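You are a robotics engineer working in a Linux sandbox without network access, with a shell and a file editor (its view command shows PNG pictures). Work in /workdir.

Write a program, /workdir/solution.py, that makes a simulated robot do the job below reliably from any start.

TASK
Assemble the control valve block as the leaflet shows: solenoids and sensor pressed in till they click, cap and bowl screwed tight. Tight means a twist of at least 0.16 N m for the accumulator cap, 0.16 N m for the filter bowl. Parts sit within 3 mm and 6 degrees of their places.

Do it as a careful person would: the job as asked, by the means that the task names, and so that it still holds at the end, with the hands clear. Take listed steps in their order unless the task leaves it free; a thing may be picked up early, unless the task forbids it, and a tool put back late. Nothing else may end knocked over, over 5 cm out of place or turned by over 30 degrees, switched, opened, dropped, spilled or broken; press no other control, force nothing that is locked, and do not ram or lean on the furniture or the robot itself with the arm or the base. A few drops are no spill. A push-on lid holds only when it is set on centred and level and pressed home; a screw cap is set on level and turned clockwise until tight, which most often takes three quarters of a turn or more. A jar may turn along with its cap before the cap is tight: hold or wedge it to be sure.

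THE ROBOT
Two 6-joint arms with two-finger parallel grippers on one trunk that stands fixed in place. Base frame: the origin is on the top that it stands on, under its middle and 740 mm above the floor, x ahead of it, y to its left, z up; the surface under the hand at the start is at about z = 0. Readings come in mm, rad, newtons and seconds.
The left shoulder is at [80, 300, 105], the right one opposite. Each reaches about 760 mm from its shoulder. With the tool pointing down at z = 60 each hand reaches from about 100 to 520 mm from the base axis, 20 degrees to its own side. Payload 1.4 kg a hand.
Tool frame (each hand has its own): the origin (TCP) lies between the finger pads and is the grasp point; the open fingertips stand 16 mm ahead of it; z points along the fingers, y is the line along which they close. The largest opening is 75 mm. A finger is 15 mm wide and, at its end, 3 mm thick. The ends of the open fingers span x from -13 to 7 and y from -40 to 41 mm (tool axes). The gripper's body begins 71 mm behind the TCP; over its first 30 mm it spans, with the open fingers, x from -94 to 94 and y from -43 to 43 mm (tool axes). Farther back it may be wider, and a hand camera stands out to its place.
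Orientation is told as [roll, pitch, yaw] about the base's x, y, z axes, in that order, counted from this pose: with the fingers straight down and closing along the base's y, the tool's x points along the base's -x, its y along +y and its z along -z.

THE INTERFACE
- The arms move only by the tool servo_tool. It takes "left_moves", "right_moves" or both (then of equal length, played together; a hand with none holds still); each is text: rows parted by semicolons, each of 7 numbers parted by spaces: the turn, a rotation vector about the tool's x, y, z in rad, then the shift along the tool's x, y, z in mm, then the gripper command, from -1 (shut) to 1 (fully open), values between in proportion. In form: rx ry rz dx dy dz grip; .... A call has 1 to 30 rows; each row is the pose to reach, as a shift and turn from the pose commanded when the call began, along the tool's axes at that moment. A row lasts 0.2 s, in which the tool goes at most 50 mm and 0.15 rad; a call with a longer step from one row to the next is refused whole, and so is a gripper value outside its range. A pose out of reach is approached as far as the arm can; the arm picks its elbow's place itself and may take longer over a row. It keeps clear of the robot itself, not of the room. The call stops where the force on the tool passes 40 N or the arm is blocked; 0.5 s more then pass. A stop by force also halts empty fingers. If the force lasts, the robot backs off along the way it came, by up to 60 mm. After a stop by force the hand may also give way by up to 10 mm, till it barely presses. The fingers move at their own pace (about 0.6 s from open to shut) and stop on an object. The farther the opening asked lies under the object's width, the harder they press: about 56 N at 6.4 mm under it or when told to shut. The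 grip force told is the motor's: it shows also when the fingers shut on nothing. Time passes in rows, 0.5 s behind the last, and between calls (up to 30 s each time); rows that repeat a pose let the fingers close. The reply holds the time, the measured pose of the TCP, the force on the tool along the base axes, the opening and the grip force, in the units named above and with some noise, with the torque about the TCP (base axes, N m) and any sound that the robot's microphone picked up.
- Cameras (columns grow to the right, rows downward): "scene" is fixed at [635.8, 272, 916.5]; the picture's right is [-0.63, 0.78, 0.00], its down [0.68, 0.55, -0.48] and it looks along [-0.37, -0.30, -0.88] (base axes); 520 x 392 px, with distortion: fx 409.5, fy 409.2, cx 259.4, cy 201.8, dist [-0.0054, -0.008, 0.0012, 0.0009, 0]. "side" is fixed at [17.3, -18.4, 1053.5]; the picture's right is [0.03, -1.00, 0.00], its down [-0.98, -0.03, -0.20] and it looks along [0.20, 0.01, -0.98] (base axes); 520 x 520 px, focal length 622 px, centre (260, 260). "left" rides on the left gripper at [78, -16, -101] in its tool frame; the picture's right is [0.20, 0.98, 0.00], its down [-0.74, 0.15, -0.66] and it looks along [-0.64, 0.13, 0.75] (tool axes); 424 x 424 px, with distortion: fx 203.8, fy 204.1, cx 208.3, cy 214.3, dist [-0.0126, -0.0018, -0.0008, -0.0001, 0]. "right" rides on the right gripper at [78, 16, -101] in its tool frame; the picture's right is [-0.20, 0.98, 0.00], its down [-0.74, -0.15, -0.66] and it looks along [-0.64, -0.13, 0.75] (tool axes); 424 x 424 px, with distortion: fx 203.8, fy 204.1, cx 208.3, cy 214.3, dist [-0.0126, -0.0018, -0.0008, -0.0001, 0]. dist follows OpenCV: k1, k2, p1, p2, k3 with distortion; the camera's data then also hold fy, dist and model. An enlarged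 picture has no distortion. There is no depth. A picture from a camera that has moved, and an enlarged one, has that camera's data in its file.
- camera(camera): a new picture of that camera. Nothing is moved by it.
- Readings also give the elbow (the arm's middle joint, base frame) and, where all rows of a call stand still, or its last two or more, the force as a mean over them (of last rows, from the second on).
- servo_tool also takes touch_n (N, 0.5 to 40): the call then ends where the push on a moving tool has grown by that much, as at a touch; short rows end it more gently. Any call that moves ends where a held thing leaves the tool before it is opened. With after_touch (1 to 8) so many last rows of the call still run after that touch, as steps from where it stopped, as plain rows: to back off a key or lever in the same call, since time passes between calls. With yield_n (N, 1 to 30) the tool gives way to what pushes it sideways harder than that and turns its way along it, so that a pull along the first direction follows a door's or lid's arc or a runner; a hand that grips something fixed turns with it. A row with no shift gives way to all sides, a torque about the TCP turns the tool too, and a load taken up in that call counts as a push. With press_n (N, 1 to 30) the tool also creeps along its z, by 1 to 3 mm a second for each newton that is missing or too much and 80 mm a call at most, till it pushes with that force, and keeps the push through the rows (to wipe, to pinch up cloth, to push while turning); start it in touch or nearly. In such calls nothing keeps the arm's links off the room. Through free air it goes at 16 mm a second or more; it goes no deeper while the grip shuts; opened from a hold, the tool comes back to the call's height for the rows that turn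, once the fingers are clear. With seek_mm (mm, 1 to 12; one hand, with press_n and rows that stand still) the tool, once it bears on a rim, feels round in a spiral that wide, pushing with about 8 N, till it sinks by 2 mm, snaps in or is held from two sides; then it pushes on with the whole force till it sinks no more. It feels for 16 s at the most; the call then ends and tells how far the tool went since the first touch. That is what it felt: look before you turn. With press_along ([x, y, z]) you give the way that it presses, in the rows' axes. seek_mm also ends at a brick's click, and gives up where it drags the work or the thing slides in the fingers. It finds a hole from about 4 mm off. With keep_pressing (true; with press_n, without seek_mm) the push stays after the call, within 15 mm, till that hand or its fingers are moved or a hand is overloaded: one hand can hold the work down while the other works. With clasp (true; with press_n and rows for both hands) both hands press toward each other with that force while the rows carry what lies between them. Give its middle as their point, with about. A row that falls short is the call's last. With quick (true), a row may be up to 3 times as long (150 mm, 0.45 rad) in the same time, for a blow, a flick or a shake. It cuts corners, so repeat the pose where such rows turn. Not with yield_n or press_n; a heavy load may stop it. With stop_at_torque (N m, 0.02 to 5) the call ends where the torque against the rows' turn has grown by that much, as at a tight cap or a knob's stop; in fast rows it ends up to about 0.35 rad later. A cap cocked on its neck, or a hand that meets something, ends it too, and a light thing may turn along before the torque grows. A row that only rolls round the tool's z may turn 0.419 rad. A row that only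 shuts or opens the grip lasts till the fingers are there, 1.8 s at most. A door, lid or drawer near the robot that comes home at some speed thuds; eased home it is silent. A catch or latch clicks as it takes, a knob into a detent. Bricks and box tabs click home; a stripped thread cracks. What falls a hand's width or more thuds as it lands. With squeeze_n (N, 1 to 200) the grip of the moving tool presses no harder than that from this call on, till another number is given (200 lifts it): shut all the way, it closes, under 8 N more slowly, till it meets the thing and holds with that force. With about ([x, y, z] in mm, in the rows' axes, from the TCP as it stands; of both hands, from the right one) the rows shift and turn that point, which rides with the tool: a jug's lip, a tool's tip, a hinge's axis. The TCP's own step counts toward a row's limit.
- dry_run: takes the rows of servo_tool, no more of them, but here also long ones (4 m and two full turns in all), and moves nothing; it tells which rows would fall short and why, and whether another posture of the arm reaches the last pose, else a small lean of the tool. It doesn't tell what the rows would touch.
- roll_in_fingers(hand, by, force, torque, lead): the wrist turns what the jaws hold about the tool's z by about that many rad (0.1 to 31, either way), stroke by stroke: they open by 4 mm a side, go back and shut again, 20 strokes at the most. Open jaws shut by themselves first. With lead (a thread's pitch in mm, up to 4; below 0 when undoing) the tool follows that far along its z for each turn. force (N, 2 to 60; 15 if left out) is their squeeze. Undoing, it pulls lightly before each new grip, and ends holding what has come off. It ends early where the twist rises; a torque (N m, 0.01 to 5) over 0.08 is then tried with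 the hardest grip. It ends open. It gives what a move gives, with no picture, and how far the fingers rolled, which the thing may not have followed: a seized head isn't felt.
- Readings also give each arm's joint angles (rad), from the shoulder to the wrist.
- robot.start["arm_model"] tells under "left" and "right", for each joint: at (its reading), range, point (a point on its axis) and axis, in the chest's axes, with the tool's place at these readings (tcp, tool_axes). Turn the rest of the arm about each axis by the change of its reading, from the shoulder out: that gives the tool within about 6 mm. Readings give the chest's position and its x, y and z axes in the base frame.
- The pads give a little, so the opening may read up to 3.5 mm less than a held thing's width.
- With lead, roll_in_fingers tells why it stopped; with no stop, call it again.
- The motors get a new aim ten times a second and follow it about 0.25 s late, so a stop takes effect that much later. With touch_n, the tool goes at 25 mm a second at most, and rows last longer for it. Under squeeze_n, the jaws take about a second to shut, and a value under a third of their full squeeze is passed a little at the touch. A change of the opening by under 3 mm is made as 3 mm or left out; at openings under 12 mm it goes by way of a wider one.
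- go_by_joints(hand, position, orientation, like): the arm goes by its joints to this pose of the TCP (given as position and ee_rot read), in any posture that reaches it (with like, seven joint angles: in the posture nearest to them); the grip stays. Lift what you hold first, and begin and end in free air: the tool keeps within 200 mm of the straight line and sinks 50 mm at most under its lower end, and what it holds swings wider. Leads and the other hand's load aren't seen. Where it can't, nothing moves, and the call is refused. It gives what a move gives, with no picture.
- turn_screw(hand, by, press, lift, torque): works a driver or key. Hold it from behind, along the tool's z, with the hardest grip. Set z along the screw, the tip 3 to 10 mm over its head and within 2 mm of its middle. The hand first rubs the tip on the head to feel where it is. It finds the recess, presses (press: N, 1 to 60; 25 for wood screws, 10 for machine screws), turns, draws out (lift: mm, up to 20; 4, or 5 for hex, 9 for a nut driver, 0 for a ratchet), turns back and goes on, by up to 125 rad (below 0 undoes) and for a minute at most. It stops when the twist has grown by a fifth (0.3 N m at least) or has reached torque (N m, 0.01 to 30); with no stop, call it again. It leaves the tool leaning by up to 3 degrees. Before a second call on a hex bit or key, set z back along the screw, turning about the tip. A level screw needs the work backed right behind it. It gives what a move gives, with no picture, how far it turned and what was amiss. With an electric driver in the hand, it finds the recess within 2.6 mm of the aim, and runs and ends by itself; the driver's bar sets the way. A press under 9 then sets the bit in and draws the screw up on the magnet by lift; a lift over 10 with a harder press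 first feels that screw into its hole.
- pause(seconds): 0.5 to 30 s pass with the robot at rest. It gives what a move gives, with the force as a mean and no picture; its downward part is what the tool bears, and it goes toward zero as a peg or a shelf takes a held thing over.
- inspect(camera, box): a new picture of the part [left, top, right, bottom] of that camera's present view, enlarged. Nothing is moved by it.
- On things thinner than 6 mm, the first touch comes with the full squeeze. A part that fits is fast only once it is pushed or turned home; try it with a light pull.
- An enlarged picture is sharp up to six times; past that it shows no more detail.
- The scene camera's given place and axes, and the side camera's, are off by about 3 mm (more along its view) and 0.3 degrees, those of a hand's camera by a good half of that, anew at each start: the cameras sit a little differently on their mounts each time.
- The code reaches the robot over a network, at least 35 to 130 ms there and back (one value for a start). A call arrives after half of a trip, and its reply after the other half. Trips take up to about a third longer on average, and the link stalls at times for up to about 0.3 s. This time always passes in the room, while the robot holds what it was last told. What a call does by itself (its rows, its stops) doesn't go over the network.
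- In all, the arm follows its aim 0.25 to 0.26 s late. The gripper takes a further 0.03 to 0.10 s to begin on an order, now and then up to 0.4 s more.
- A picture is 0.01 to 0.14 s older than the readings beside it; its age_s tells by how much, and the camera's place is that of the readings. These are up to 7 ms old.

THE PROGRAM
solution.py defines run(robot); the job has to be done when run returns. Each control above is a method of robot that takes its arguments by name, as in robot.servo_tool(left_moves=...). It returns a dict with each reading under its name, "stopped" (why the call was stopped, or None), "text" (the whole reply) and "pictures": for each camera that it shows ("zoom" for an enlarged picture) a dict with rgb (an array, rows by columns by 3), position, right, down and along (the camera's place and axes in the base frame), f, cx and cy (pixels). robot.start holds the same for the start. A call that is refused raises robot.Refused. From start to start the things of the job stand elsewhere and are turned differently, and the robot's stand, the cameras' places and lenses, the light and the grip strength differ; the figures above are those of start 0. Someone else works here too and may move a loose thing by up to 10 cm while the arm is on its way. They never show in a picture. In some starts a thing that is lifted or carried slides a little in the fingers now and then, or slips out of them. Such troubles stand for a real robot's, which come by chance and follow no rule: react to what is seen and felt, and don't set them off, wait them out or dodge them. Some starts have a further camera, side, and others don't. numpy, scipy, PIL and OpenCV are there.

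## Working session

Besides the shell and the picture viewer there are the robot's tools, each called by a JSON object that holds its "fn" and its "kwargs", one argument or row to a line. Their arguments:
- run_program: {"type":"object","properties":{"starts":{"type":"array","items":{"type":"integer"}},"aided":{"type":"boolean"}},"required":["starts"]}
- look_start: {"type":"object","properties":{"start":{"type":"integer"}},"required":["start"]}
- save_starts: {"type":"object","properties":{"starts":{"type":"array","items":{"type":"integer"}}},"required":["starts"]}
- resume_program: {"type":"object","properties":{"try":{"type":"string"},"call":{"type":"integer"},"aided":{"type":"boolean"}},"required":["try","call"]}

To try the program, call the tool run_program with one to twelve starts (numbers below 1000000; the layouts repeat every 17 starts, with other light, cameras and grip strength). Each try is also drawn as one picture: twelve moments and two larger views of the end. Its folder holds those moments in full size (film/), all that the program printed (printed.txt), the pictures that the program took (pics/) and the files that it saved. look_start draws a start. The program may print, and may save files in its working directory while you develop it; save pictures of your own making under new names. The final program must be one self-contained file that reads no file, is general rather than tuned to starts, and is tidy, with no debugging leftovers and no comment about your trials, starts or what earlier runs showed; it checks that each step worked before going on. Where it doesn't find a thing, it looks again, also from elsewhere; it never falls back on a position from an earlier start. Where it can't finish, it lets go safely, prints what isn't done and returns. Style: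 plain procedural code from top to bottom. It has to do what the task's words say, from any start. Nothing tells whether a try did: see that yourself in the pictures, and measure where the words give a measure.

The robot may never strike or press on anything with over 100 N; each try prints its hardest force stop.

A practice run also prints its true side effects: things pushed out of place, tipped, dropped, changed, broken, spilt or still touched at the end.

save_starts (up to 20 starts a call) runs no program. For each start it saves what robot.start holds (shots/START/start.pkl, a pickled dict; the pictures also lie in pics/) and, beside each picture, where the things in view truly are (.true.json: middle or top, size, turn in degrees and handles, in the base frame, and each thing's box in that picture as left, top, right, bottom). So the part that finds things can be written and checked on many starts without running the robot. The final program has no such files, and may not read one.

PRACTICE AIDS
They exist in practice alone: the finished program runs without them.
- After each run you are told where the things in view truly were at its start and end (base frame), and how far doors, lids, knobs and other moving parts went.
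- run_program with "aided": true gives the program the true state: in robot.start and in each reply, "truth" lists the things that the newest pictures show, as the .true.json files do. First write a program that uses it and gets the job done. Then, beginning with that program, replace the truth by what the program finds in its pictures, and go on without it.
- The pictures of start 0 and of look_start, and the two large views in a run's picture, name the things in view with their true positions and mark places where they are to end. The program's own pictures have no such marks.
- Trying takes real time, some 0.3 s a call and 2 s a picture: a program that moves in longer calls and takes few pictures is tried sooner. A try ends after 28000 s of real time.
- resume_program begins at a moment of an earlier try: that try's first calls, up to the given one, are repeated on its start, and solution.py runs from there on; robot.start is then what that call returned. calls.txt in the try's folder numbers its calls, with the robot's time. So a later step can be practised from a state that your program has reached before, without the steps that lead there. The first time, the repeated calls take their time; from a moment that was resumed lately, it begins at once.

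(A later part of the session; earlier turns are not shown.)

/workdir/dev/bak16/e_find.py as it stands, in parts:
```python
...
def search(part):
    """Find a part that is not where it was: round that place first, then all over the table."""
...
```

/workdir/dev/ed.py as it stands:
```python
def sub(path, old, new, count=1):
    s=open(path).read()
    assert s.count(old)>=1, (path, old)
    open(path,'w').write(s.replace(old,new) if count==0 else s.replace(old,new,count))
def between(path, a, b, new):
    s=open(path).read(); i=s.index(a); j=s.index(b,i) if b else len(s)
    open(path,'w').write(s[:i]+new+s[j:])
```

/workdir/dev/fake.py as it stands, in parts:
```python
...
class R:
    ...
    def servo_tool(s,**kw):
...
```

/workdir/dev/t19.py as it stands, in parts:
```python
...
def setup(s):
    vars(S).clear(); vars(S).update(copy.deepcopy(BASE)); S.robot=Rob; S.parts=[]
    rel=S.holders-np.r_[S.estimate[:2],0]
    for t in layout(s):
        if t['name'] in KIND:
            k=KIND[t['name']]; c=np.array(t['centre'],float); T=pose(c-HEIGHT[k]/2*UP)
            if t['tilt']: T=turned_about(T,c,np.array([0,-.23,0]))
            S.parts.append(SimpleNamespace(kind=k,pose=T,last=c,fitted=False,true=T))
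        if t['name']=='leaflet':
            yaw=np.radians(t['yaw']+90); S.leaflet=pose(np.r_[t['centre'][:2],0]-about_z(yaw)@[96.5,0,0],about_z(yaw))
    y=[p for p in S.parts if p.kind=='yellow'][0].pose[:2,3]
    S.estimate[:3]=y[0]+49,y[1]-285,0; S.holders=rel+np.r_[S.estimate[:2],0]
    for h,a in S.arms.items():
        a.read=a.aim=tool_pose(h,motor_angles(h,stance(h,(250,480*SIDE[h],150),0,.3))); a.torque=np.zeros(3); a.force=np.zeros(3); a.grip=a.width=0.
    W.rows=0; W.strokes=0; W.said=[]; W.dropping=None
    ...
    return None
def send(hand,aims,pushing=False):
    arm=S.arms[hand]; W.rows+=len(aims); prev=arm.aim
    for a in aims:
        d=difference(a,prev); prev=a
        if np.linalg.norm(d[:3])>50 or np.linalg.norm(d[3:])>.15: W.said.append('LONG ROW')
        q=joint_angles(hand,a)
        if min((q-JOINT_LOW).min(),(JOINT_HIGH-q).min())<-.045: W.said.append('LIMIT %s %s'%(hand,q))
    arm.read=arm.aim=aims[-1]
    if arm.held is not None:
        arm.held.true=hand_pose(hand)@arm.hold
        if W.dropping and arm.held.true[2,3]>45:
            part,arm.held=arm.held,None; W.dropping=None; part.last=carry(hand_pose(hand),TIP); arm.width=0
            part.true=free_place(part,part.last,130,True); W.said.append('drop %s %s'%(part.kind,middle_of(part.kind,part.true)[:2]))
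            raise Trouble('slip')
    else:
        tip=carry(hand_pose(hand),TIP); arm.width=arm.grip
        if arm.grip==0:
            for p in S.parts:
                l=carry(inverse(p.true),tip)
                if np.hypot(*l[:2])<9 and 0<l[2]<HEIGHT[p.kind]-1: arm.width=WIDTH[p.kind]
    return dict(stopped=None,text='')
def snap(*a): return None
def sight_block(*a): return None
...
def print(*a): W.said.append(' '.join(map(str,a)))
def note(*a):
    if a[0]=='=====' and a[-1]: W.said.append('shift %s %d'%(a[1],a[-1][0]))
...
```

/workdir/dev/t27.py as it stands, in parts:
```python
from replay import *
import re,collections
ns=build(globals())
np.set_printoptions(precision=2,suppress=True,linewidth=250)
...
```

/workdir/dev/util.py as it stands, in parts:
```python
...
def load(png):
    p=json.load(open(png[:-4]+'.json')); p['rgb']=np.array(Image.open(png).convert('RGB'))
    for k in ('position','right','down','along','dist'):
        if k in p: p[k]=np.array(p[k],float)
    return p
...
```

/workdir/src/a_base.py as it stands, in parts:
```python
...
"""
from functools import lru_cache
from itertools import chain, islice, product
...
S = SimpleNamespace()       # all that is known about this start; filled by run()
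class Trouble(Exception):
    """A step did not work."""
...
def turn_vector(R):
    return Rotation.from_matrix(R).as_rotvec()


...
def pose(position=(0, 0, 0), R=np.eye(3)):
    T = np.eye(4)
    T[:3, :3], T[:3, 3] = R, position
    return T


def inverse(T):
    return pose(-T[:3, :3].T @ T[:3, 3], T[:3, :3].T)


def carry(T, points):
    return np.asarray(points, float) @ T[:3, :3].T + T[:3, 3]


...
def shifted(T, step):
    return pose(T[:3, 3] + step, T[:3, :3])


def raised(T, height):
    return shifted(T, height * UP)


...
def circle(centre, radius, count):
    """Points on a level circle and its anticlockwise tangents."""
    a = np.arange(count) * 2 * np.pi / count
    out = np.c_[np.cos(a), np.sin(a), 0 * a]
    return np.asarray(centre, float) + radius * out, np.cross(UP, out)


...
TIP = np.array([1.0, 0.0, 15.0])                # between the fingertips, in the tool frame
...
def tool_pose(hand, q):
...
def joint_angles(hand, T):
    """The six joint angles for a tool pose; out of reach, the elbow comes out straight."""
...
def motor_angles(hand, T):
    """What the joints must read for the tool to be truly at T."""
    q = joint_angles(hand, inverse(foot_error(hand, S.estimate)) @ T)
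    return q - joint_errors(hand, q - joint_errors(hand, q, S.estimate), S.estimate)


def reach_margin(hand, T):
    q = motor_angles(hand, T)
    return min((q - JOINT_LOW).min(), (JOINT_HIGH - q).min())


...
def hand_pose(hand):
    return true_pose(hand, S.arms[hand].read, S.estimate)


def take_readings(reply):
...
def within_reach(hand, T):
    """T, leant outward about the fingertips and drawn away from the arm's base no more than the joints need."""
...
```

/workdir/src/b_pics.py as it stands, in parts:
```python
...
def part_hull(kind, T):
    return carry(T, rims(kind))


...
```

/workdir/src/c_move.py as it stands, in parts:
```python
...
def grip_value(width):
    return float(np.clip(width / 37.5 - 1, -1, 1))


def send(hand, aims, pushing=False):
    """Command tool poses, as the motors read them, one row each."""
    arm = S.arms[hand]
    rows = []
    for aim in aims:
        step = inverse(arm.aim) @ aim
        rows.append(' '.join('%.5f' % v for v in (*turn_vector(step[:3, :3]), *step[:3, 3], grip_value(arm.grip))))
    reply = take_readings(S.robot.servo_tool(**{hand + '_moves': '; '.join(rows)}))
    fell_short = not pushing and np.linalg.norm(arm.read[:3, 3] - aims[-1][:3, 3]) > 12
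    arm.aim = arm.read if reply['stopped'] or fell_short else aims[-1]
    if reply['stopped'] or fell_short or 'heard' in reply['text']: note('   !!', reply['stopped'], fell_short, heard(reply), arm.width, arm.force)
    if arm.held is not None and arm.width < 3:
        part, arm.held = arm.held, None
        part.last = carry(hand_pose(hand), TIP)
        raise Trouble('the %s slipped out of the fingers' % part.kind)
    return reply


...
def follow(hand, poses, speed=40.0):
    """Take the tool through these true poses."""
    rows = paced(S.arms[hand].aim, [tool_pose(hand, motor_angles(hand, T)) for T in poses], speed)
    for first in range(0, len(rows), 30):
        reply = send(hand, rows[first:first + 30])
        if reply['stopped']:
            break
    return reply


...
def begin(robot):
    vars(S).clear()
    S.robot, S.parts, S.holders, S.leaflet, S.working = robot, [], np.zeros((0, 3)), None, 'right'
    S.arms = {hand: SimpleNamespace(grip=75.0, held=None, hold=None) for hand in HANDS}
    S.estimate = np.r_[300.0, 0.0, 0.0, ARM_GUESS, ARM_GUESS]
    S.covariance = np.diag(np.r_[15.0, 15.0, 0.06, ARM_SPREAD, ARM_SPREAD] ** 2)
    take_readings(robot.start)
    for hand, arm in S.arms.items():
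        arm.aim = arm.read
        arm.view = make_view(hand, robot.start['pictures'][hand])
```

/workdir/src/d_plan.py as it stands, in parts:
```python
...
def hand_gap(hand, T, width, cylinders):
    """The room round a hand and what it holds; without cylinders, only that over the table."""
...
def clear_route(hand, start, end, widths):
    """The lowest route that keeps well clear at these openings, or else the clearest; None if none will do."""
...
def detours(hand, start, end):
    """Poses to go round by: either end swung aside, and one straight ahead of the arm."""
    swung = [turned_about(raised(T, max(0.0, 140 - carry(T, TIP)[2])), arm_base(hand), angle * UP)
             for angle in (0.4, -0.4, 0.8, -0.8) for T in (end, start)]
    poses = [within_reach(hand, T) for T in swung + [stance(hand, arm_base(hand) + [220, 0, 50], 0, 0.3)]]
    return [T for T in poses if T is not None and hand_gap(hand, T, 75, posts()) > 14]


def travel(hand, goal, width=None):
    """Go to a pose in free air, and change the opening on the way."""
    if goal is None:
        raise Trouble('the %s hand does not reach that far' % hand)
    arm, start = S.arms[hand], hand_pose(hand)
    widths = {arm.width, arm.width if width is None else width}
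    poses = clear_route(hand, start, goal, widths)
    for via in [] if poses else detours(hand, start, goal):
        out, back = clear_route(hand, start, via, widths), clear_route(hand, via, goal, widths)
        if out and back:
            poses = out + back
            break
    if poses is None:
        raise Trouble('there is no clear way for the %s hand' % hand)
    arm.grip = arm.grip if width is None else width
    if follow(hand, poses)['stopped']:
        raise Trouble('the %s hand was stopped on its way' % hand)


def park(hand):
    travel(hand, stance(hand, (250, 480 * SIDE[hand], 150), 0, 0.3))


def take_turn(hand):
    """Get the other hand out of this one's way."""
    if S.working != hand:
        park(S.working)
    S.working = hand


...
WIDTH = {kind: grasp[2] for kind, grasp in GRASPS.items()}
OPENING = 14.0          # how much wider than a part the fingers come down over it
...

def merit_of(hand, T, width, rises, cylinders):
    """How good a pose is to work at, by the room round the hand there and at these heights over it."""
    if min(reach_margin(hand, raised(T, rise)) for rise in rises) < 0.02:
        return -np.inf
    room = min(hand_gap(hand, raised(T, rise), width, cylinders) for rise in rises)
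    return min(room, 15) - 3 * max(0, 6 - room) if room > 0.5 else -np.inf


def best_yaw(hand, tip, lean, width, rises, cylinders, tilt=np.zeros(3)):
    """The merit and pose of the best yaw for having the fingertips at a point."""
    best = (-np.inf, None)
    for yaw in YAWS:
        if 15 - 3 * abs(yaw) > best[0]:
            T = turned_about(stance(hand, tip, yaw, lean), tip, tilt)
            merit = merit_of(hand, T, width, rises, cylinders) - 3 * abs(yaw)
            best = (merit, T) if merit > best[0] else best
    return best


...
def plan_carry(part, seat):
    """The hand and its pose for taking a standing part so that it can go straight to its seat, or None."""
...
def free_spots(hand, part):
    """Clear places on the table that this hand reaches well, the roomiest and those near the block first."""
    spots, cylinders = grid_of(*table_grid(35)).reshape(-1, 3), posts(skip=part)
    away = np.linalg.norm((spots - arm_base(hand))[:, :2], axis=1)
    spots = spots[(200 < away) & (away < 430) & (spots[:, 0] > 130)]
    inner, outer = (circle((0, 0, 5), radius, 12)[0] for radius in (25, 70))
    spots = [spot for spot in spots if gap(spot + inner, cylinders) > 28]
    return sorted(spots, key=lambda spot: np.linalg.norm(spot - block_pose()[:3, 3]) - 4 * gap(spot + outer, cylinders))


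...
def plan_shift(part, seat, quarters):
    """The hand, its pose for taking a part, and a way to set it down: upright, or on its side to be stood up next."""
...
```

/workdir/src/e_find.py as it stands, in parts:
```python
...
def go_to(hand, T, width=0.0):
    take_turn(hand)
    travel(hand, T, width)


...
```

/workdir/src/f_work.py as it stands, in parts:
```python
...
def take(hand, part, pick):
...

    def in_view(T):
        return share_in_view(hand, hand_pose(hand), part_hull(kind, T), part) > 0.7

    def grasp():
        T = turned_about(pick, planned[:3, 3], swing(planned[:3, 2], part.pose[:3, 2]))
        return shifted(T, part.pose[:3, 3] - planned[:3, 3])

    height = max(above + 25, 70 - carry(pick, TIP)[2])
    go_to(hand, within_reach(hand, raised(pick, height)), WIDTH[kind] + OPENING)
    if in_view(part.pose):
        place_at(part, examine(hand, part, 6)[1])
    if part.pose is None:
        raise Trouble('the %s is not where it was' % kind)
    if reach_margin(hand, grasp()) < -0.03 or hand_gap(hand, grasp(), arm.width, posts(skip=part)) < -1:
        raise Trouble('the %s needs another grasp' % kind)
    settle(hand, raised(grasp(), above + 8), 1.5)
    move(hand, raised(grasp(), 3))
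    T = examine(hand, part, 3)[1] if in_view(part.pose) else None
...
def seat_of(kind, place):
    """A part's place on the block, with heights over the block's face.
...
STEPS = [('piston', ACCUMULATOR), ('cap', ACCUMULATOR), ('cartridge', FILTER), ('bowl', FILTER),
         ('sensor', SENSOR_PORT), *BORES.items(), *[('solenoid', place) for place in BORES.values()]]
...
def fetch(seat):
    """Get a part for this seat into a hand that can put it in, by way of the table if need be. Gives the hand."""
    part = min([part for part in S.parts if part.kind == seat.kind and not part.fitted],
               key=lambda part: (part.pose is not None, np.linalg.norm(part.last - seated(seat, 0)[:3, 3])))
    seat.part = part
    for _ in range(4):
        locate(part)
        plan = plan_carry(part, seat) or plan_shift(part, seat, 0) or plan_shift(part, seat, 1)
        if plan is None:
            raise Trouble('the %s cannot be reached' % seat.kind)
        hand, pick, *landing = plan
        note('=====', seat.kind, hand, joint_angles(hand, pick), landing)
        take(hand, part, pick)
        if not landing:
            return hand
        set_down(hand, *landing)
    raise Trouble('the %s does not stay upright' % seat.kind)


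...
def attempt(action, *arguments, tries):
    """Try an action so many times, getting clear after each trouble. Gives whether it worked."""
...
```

View /tmp/sp.png

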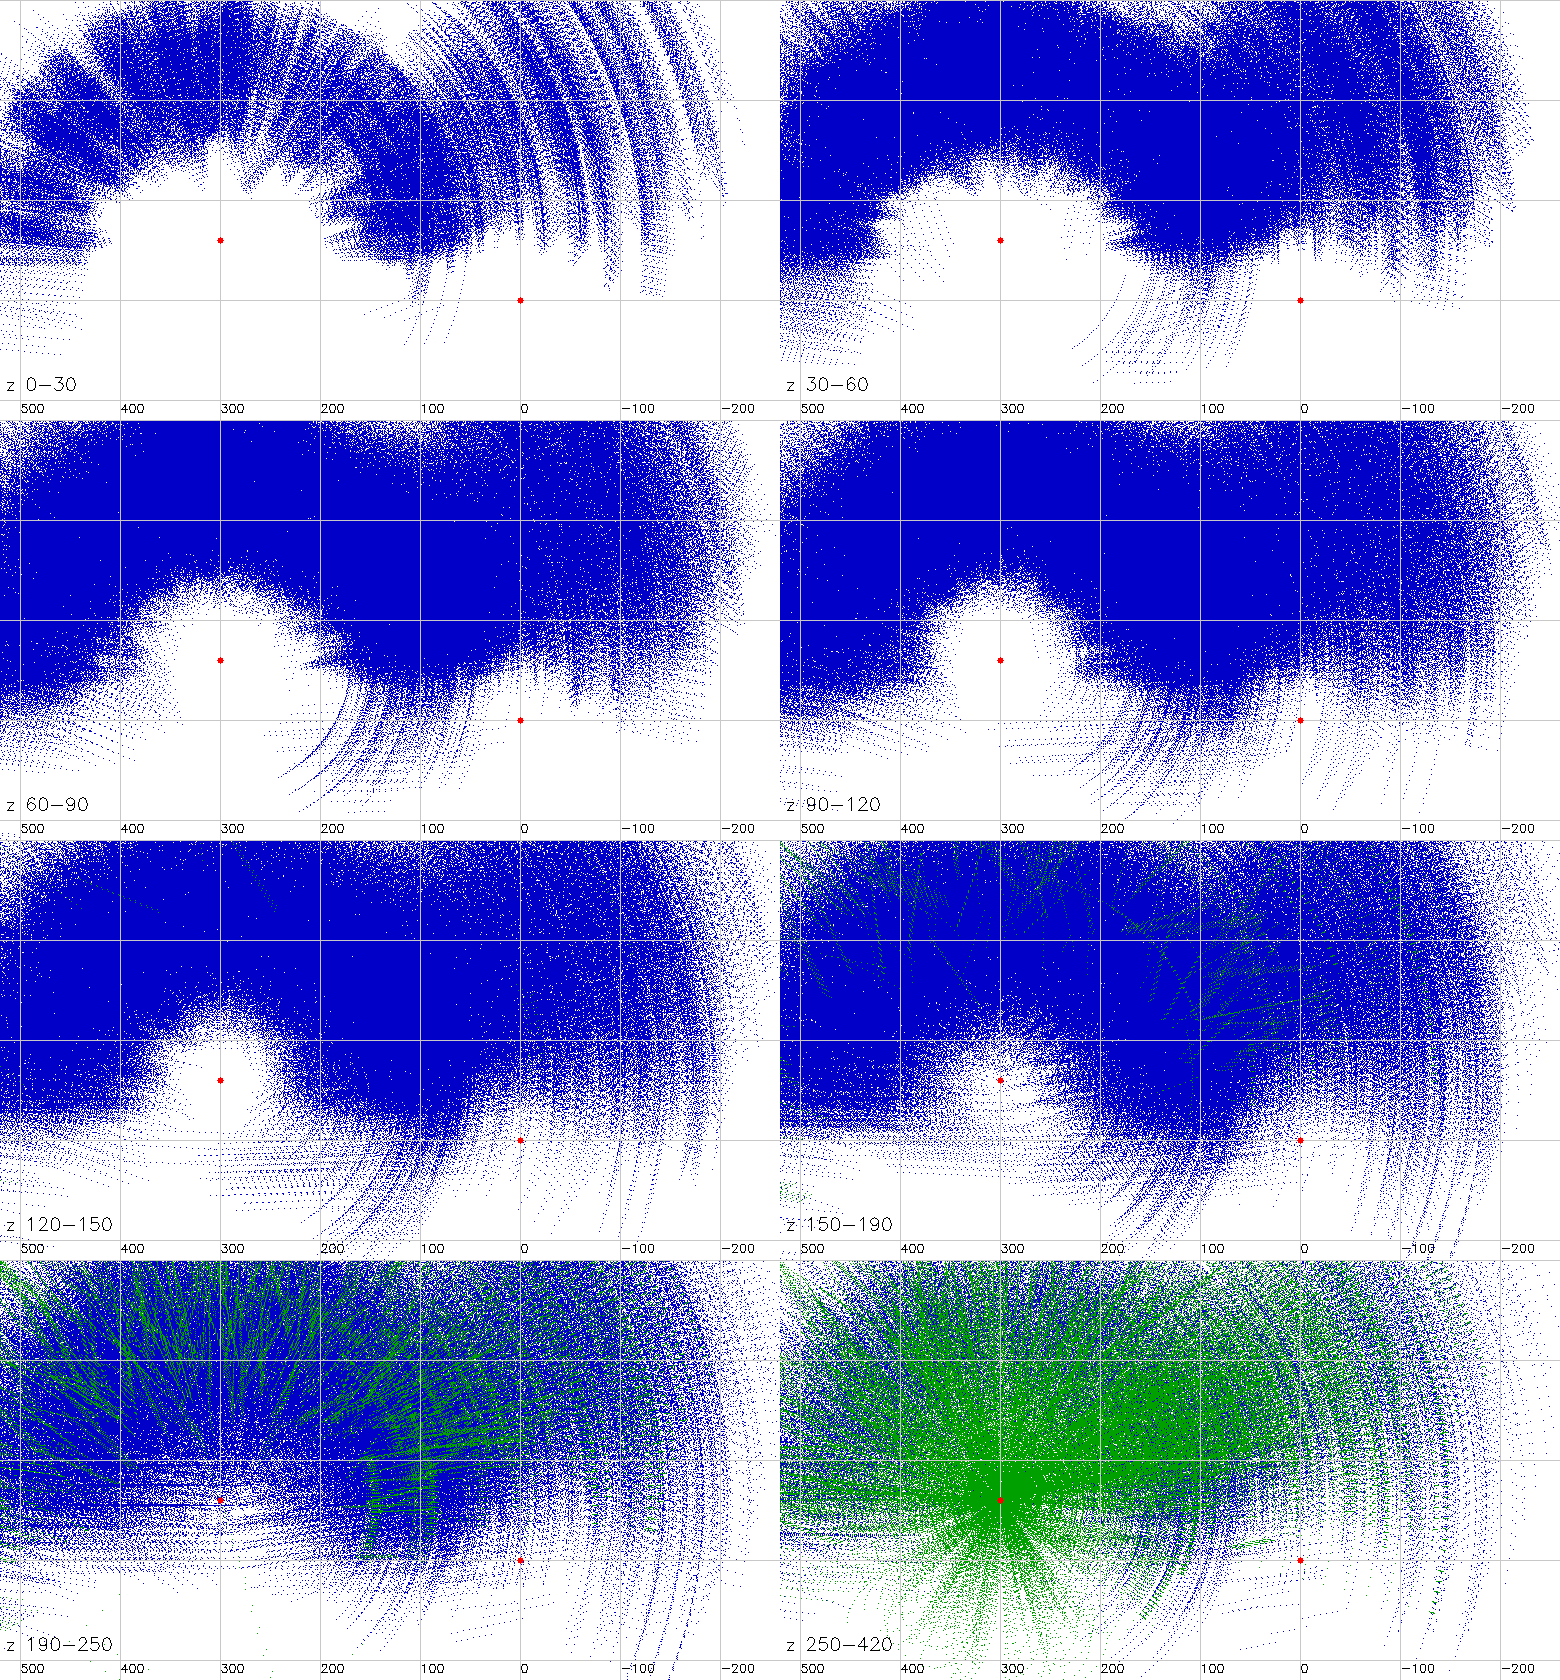

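```bash
cd /workdir; python3 - <<'E'
import pickle,collections,re
P=pickle.load(open('runs/021_start0/probe.pkl','rb'))
print(collections.Counter(re.sub(r'[\d.]+(, )?','',t) for _,_,t in P).most_common(12))
E
grep -c '!! None True' runs/02[0]*/notes.txt runs/019*/notes.txt; grep -B3 -A8 "TROUBLE" runs/020_start25/notes.txt runs/020_start27/notes.txt | cut -c1-200
```

```text
[("right hand would fall short: row  (row : the arm would meet the robot's body; short by  mm and  rad; no clear posture reaches the last pose from here)", 244), ("left hand would fall short: row  (row : the arm would meet the robot's body; short by  mm and  rad; no clear posture reaches the last pose from here)", 237), ('every row is in reach', 71), ('left hand would fall short: row  (row : joint  at its end ( is at the shoulder); short by  mm and  rad; no clear posture reaches the last pose from here)', 35), ('right hand would fall short: row  (row : joint  at its end ( is at the shoulder); short by  mm and  rad; no clear posture reaches the last pose from here)', 32), ('right hand would fall short: row  (row : joint  at its end ( is at the shoulder); short by  mm and  rad; no clear posture reaches the last pose from here; it does with the tool turned by [-] rad about the base axes)', 10), ('left hand would fall short: row  (row : joint  at its end ( is at the shoulder); short by  mm and  rad; no clear posture reaches the last pose from here; it does with the tool turned by [--] rad about the base axes)', 9), ("right hand would fall short: row  (row : the arm would meet the robot's body; short by  mm and  rad; no clear posture reaches the last pose from here; it does with the tool turned by [-] rad about the base axes)", 8), ("left hand would fall short: row  (row : the arm would meet the robot's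 body; short by  mm and  rad; no clear posture reaches the last pose from here; it does with the tool turned by [-] rad about the base axes)", 6), ('left hand would fall short: row  (row : joint  at its end ( is at the shoulder); short by  mm and  rad; no clear posture reaches the last pose from here; it does with the tool turned by [-] rad about the base axes)', 6), ("left hand would fall short: row  (row : the arm would meet the robot's body; short by  mm and  rad; no clear posture reaches the last pose from here; it does with the tool turned by [---] rad about the base axes)", 6), ('left hand would fall short: row  (row : joint  at its end ( is at the shoulder); short by  mm and  rad; no clear posture reaches the last pose from here; it does with the tool turned by [---] rad about the base axes)', 5)]
runs/020_start19/notes.txt:0
runs/020_start25/notes.txt:0
runs/020_start27/notes.txt:0
runs/020_start29/notes.txt:18
runs/020_start30/notes.txt:0
runs/020_start32/notes.txt:0
runs/020_start33/notes.txt:0
runs/020_start40/notes.txt:5
runs/019_start18/notes.txt:0
runs/019_start21/notes.txt:0
runs/019_start23/notes.txt:0
runs/019_start28/notes.txt:0
runs/020_start25/notes.txt-276 shift bowl merit 0.00 [-0.  0.  0.]
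runs/020_start25/notes.txt-277 measure bowl moved [ 1.08 -1.33  0.18] at [536.94 326.75  28.16] [-0. -0.  1.] share 0.03 7
runs/020_start25/notes.txt-277    other [538.22 327.13  28.88] [0.15 0.13 0.98] share 0.02 6
runs/020_start25/notes.txt:277 TROUBLE the bowl is not where it was
runs/020_start25/notes.txt-287 search bowl [535.87 328.07  27.98] 135 4
runs/020_start25/notes.txt-287    candidate bowl merit 0.60 [466.   331.09  26.  ] [0. 0. 1.]
runs/020_start25/notes.txt-289 shift bowl merit 0.57 [ 0. -3.  0.]
runs/020_start25/notes.txt-290 measure bowl moved [-0.45  0.26  1.72] at [465.55 328.35  27.72] [-0.01 -0.    1.  ] share 0.85 219
runs/020_start25/notes.txt-290 ===== bowl left [-0.07  0.36  1.74  0.66  1.57  0.  ] []
runs/020_start25/notes.txt-292 shift bowl merit 0.59 [0. 0. 0.]
runs/020_start25/notes.txt-293 measure bowl moved [ 0.11  0.19 -0.52] at [465.66 328.54  27.2 ] [-0.01 -0.    1.  ] share 0.97 243
runs/020_start25/notes.txt-294    settle [-0.25  0.43  0.1   0.13 -0.05  0.19]
--
runs/020_start27/notes.txt-477 shift green merit 0.27 [-3.  -4.5  0. ]
runs/020_start27/notes.txt-478 measure green moved [-3.3   0.34  0.3 ] at [229.56 118.95  27.43] [-0. -0.  1.] share 0.36 38
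runs/020_start27/notes.txt-478    other [232.51 120.94  27.61] [ 0.02 -0.14  0.99] share 0.36 45
runs/020_start27/notes.txt:478 TROUBLE the green is not where it was
runs/020_start27/notes.txt-489 search green [235.86 123.11  27.14] 135 4
runs/020_start27/notes.txt-489    candidate green merit 0.52 [235.  122.4  28. ] [0. 0. 1.]
runs/020_start27/notes.txt-491 shift green merit 0.54 [0.  1.5 0. ]
runs/020_start27/notes.txt-492 measure green moved [ 1.15 -0.46 -0.57] at [236.15 123.43  27.43] [-0. -0.  1.] share 0.95 173
runs/020_start27/notes.txt-492 ===== green right [1.22 0.63 1.27 1.01 1.87 0.91] []
runs/020_start27/notes.txt-495 shift green merit 0.44 [ 0.  -1.5  0. ]
runs/020_start27/notes.txt-496 measure green moved [1.19 0.77 0.59] at [237.35 122.7   28.02] [-0. -0.  1.] share 0.93 99
runs/020_start27/notes.txt-497    settle [ 0.74 -0.46 -0.93 -0.24  0.13 -0.22]
```

```bash
cd /workdir; PYTHONPATH=dev python3 - <<'E'
from ed import *
f='src/c_move.py'
between(f,'def send(','    fell_short =','''def rows_for(hand, aims):
    """The rows for tool poses as the motors read them."""
    arm = S.arms[hand]
    steps = [inverse(arm.aim) @ aim for aim in aims]
    rows = [(*turn_vector(step[:3, :3]), *step[:3, 3], grip_value(arm.grip)) for step in steps]
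    return {hand + '_moves': '; '.join(' '.join('%.5f' % v for v in row) for row in rows)}


def aims_for(hand, poses):
    return [tool_pose(hand, motor_angles(hand, T)) for T in poses]


def robot_allows(hand, way, goals):
    """Whether the robot, which keeps clear of itself, would go on from this way to each of these poses."""
    way = way[::len(way) // 20 + 1]
    text = S.robot.dry_run(**rows_for(hand, aims_for(hand, way + goals)))['text']
    short = re.search(r'fall short: row ([\\d, ]*\\d)', text)
    if short: note('   dry', len(way), len(goals), text[:200])
    return short is None or int(short[1].split(',')[-1]) <= len(way)


def send(hand, aims, pushing=False):
    """Command tool poses, as the motors read them, one row each."""
    arm = S.arms[hand]
    reply = take_readings(S.robot.servo_tool(**rows_for(hand, aims)))
''')
sub(f,"[tool_pose(hand, motor_angles(hand, T)) for T in poses], speed)","aims_for(hand, poses), speed)")
sub(f,"    S.arms = {hand","    S.shunned = []\n    S.arms = {hand")
sub('src/a_base.py','from functools import','import re\nfrom functools import')
f='src/d_plan.py'
between(f,'def travel(','def park(','''def find_way(hand, goal, width):
    """Poses through free air to a goal, for the present opening and this one; None if there is no clear way."""
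    if goal is None:
        return None
    start, widths = hand_pose(hand), {S.arms[hand].width, width}
    poses = clear_route(hand, start, goal, widths)
    for via in [] if poses else detours(hand, start, goal):
        out, back = clear_route(hand, start, via, widths), clear_route(hand, via, goal, widths)
        if out and back:
            return out + back
    return poses


def travel(hand, goal, width=None):
    """Go to a pose in free air, and change the opening on the way."""
    arm = S.arms[hand]
    poses = find_way(hand, goal, arm.width if width is None else width)
    if poses is None:
        raise Trouble('there is no clear way for the %s hand' % hand)
    arm.grip = arm.grip if width is None else width
    if follow(hand, poses)['stopped']:
        raise Trouble('the %s hand was stopped on its way' % hand)


''')
between(f,'def merit_of(','def best_yaw','''def merit_of(hand, T, width, rises, cylinders):
    """How good a pose is to work at, by the room round the hand there and at these heights over it.

    Poses like those that the robot refused, or that were tried before, count for less.
    """
    penalty = sum(cost for whose, other, cost in S.shunned
                  if whose == hand and np.linalg.norm((T - other) * [100, 100, 100, 1]) < 25)
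    if penalty == np.inf or min(reach_margin(hand, raised(T, rise)) for rise in rises) < 0.02:
        return -np.inf
    room = min(hand_gap(hand, raised(T, rise), width, cylinders) for rise in rises)
    return min(room, 15) - 3 * max(0, 6 - room) - penalty if room > 0.5 else -np.inf


''')
sub(f,'(200 < away)','(230 < away)')
open(f,'a').write('''

def over_pick(hand, part, pick):
    """The pose from which the hand comes down to take a part."""
    top = part_hull(part.kind, part.pose)[:, 2].max()
    return within_reach(hand, raised(pick, max(top + 25, 70) - carry(pick, TIP)[2]))


def plan_fetch(part, seat):
    """The best plan for a part that the robot allows: the hand, its pose, and the way to set it down, if any."""
    for _ in range(80):
        plan = plan_carry(part, seat) or plan_shift(part, seat, 0) or plan_shift(part, seat, 1)
        if plan is None:
            break
        hand, pick = plan[:2]
        take_turn(hand)
        way = find_way(hand, over_pick(hand, part, pick), WIDTH[part.kind] + OPENING)
        around = [shifted(pick, step) for step in circle((0, 0, -2), 5, 6)[0]]
        allowed = way is not None and robot_allows(hand, way, [raised(pick, 50), raised(pick, 25), *around])
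        S.shunned.append((hand, pick, 15 if allowed else np.inf))
        if allowed:
            return plan
    raise Trouble('the %s cannot be reached' % part.kind)
''')
f='src/f_work.py'
sub(f,'''    height = max(above + 25, 70 - carry(pick, TIP)[2])
    go_to(hand, within_reach(hand, raised(pick, height)), WIDTH[kind] + OPENING)
''','''    go_to(hand, over_pick(hand, part, pick), WIDTH[kind] + OPENING)
''')
between(f,'        plan = plan_carry(part, seat) or','        note(\'=====\'','        hand, pick, *landing = plan_fetch(part, seat)\n')
sub('dev/t19.py','S.robot=Rob; S.parts=[]','S.robot=Rob; S.parts=[]; S.shunned=[]')
sub('dev/t19.py','def snap(*a)','def robot_allows(*a): return True\ndef snap(*a)')
E
cd dev; python3 t19.py 5 13 0 0 0
cat > e12.py <<'E'

def run(robot):
    """planner against the real guard: parts put near the bases and the pole, no motion but parking"""
    begin(robot); attempt(survey, tries=1)
    rng = np.random.default_rng(2); S.parts = []; seats = [seat_of(k, p) for k, p in STEPS]
    spots = [(100, 188, 0), (130, -250, 4), (125, 207, 7), (107, 11, 9), (70, -131, 9), (91, -455, 9), (105, 457, 5), (87, 26, 2), (73, -95, 1), (92, 79, 1), (135, 437, 5), (150, 182, 2), (169, -434, 9), (125, -168, 9)]
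    while len(spots) < 50:
        x, y = rng.uniform(60, 190), rng.uniform(-480, 480)
        if min(np.hypot(x - 60, abs(y) - 300), np.hypot(x, y)) > 85 and not (x < 120 and abs(abs(y) - 300) < 125): spots.append((x, y, rng.integers(10)))
    for x, y, i in spots:
        seat = seats[i]; part = SimpleNamespace(kind=seat.kind, pose=pose((x, y, 0)), last=np.array([x, y, 20.]), fitted=False)
        S.parts = [part]; seat.part = part; S.shunned = []; t = _tm.time()
        try:
            plan = plan_fetch(part, seat); r = '%s %s %d' % (plan[0], joint_angles(*plan[:2]), len(plan))
        except Trouble as e: r = 'FAILED'
        print(seat.kind, round(x), round(y), len(S.shunned), r, '%.0fs' % (_tm.time() - t))
E
cd ..; dev/mk.sh dev/e12.py
```

```text
5 left 0 rows 1867 3s 
6 left 0 rows 2092 4s 
7 left 0 rows 1909 3s 
8 left 0 rows 1992 3s 
9 left 0 rows 1972 3s 
10 left 0 rows 2043 4s 
11 left 0 rows 1947 3s 
12 left 0 rows 2045 3s 
```

{"fn": "run_program", "kwargs": {
  "starts": [0],
  "aided": true
}}

```text
start 0: the program ran to its end; ended at 138 s after 148 calls; force stops 0; side effects: none; picture: runs/022_start0/film.png
truly, at the start (base frame, mm): green valve spool middle [445.0, -72.0, 28.0], turned -124.0 degrees; red valve spool middle [260.0, 275.0, 32.0], turned -90.0 degrees; blue valve spool middle [406.0, 82.0, 28.0], turned 60.0 degrees; yellow valve spool middle [260.0, 235.0, 32.0], turned -90.0 degrees; accumulator piston middle [483.0, 157.0, 17.0], turned 163.0 degrees; filter cartridge middle [176.0, 47.0, 23.0], turned -176.0 degrees; shift solenoid middle [175.0, -48.0, 27.0], turned 51.0 degrees; shift solenoid middle [431.0, -131.0, 27.0], turned -118.0 degrees; shift solenoid middle [339.0, -286.0, 27.0],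 turned -105.0 degrees; shift solenoid middle [433.0, -258.0, 27.0], turned 65.0 degrees; accumulator cap middle [478.0, 267.0, 14.0], turned -172.0 degrees; filter bowl middle [369.0, 154.0, 26.0], turned -75.0 degrees; pressure sensor middle [108.0, -24.0, 22.0], turned -28.0 degrees; leaflet middle [595.0, -125.0, 133.0], turned -87.0 degrees; small seal box middle [635.0, -470.0, 24.0], turned -92.0 degrees; small seal bin middle [653.0, -470.0, 38.0], turned -91.0 degrees
truly, at the end (base frame, mm): green valve spool middle [445.0, -72.0, 28.0], turned -124.0 degrees; red valve spool middle [260.0, 275.0, 32.0], turned -90.0 degrees; blue valve spool middle [406.0, 82.0, 28.0], turned 60.0 degrees; yellow valve spool middle [260.0, 235.0, 32.0], turned -90.0 degrees; accumulator piston middle [483.0, 157.0, 17.0], turned 163.0 degrees; filter cartridge middle [176.0, 47.0, 23.0], turned -176.0 degrees; shift solenoid middle [175.0, -48.0, 27.0], turned 51.0 degrees; shift solenoid middle [431.0, -131.0, 27.0], turned -118.0 degrees; shift solenoid middle [339.0, -286.0, 27.0], turned -105.0 degrees; shift solenoid middle [433.0, -258.0, 27.0], turned 65.0 degrees; accumulator cap middle [478.0, 267.0, 14.0], turned -172.0 degrees; filter bowl middle [369.0, 154.0, 26.0], turned -75.0 degrees; pressure sensor middle [108.0, -24.0, 22.0], turned -28.0 degrees; small seal box middle [635.0, -470.0, 24.0], turned -92.0 degrees; small plug box middle [635.0, -600.0, 24.0], turned -90.0 degrees; small seal bin middle [653.0, -470.0, 38.0], turned -91.0 degrees
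150 182 1 right [1.43 0.79 1.07 1.06 1.87 0.91] 2 1s
solenoid 169 -434 1 right [-0.82 -0.55  2.58  0.79  1.75  0.49] 2 0s
solenoid 125 -168 1 left [1.47 0.68 1.26 0.93 1.83 0.75] 2 1s
bowl 166 -392 1 right [-0.6  -0.7   2.62  0.94  1.81  0.68] 2 1s
red 155 -300 1 right [-0.35 -0.46  2.49  1.2   1.52  0.55] 2 0s
cartridge 145 60 1 right [1.34 0.24 1.92 0.62 1.57 0.  ] 2 0s
cap 116 163 1 left [ 1.29 -0.64  2.65  0.84  1.81  0.67] 2 1s
solenoid 115 128 1 left [ 1.33 -0.51  2.56  0.77  1.75  0.48] 2 0s
solenoid 149 -104 1 left [ 1.35  0.4   1.71  0.67  1.57 -0.  ] 2 0s
green 84 -148 1 right [ 1.51 -0.64  2.54  0.95  1.81  0.66] 2 1s
green 176 265 1 left [ 0.3  -0.68  2.54  1.09  1.74  0.74] 2 1s
blue 121 186 1 left [ 1.2  -0.76  2.58  1.04  1.81  0.69] 2 0s
cap 175 173 1 right [1.33 0.69 1.3  0.78 1.57 0.  ] 2 1s
sensor 170 139 1 right [1.32 0.54 1.49 0.74 1.57 0.  ] 2 0s
sensor 127 90 1 right [ 1.39  0.33  1.79  0.65  1.51 -0.15] 2 0s
sensor 172 -59 1 right [ 1.13 -0.16  2.33  0.6   1.57  0.  ] 2 0s
yellow 125 185 1 left [ 1.18 -0.75  2.58  1.03  1.81  0.68] 2 1s
piston 104 22 3 left [ 1.11 -0.13  2.4   0.55  0.88 -1.09] 2 3s
cartridge 73 -443 1 right [-1.37 -0.68  2.62  0.92  1.81  0.67] 2 1s
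cartridge 151 -42 1 right [ 1.23 -0.12  2.3   0.59  1.57  0.  ] 2 0s
yellow 169 -110 1 right [ 1.05 -0.38  2.42  0.73  1.57  0.  ] 2 0s
cap 187 88 1 left [ 1.03 -0.21  2.43  0.56  1.57 -0.  ] 2 1s
blue 138 -372 1 right [-0.88 -0.6   2.52  1.15  1.63  0.6 ] 2 1s
green 73 -47 2 right [ 1.2  -0.35  2.5   0.57  0.93 -0.93] 2 2s
sensor 141 4 1 right [1.31 0.03 2.15 0.59 1.57 0.  ] 2 0s
piston 182 240 1 left [ 0.3  -0.66  2.61  1.    1.25 -1.02] 2 1s
green 140 6 1 left [ 1.3  -0.02  2.14  0.65  1.57 -0.  ] 2 0s
cap 185 -262 1 right [ 0.41 -0.74  2.69  0.91  1.81  0.68] 2 1s
red 132 -440 1 right [-1.   -0.62  2.53  0.94  1.8   0.66] 2 0s
piston 162 -468 1 right [-0.98 -0.45  2.53  0.71  1.69  0.32] 2 0s
cartridge 188 -52 1 right [ 1.1  -0.1   2.28  0.59  1.57  0.  ] 2 0s
blue 101 -433 1 right [-1.16 -0.71  2.56  1.    1.81  0.68] 2 0s
bowl 108 23 3 left [ 1.1  -0.13  2.39  0.56  0.88 -1.09] 2 3s
blue 87 -57 1 right [ 1.31 -0.28  2.37  0.72  1.18 -0.84] 2 1s
bowl 140 -206 1 right [ 0.87 -0.67  2.59  1.01  1.71  0.59] 2 0s
cartridge 178 443 1 left [-0.82 -0.49  2.54  0.76  1.75  0.48] 2 1s
piston 87 61 1 left [ 1.28 -0.23  2.4   0.72  1.14 -1.02] 2 1s
yellow 160 -419 1 right [-0.77 -0.63  2.54  0.95  1.81  0.66] 2 1s
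cap 119 162 1 left [ 1.29 -0.6   2.64  0.87  1.85  0.84] 2 1s
```

```bash
cd /workdir && cat dev/mk.sh && dev/mk.sh && wc -l solution.py src/*.py && ls runs | tail -5
```

```text
#!/bin/bash
cd /workdir; cat src/[a-y]_*.py "$@" dev/shim.py > solution.py; python3 -m py_compile solution.py
  1935 solution.py
   277 src/a_base.py
   241 src/b_pics.py
   296 src/b_pics2.py
   156 src/c_move.py
   301 src/d_plan.py
   245 src/e_find.py
   385 src/f_work.py
  3836 total
020_start32
020_start33
020_start40
021_start0
022_start0
```

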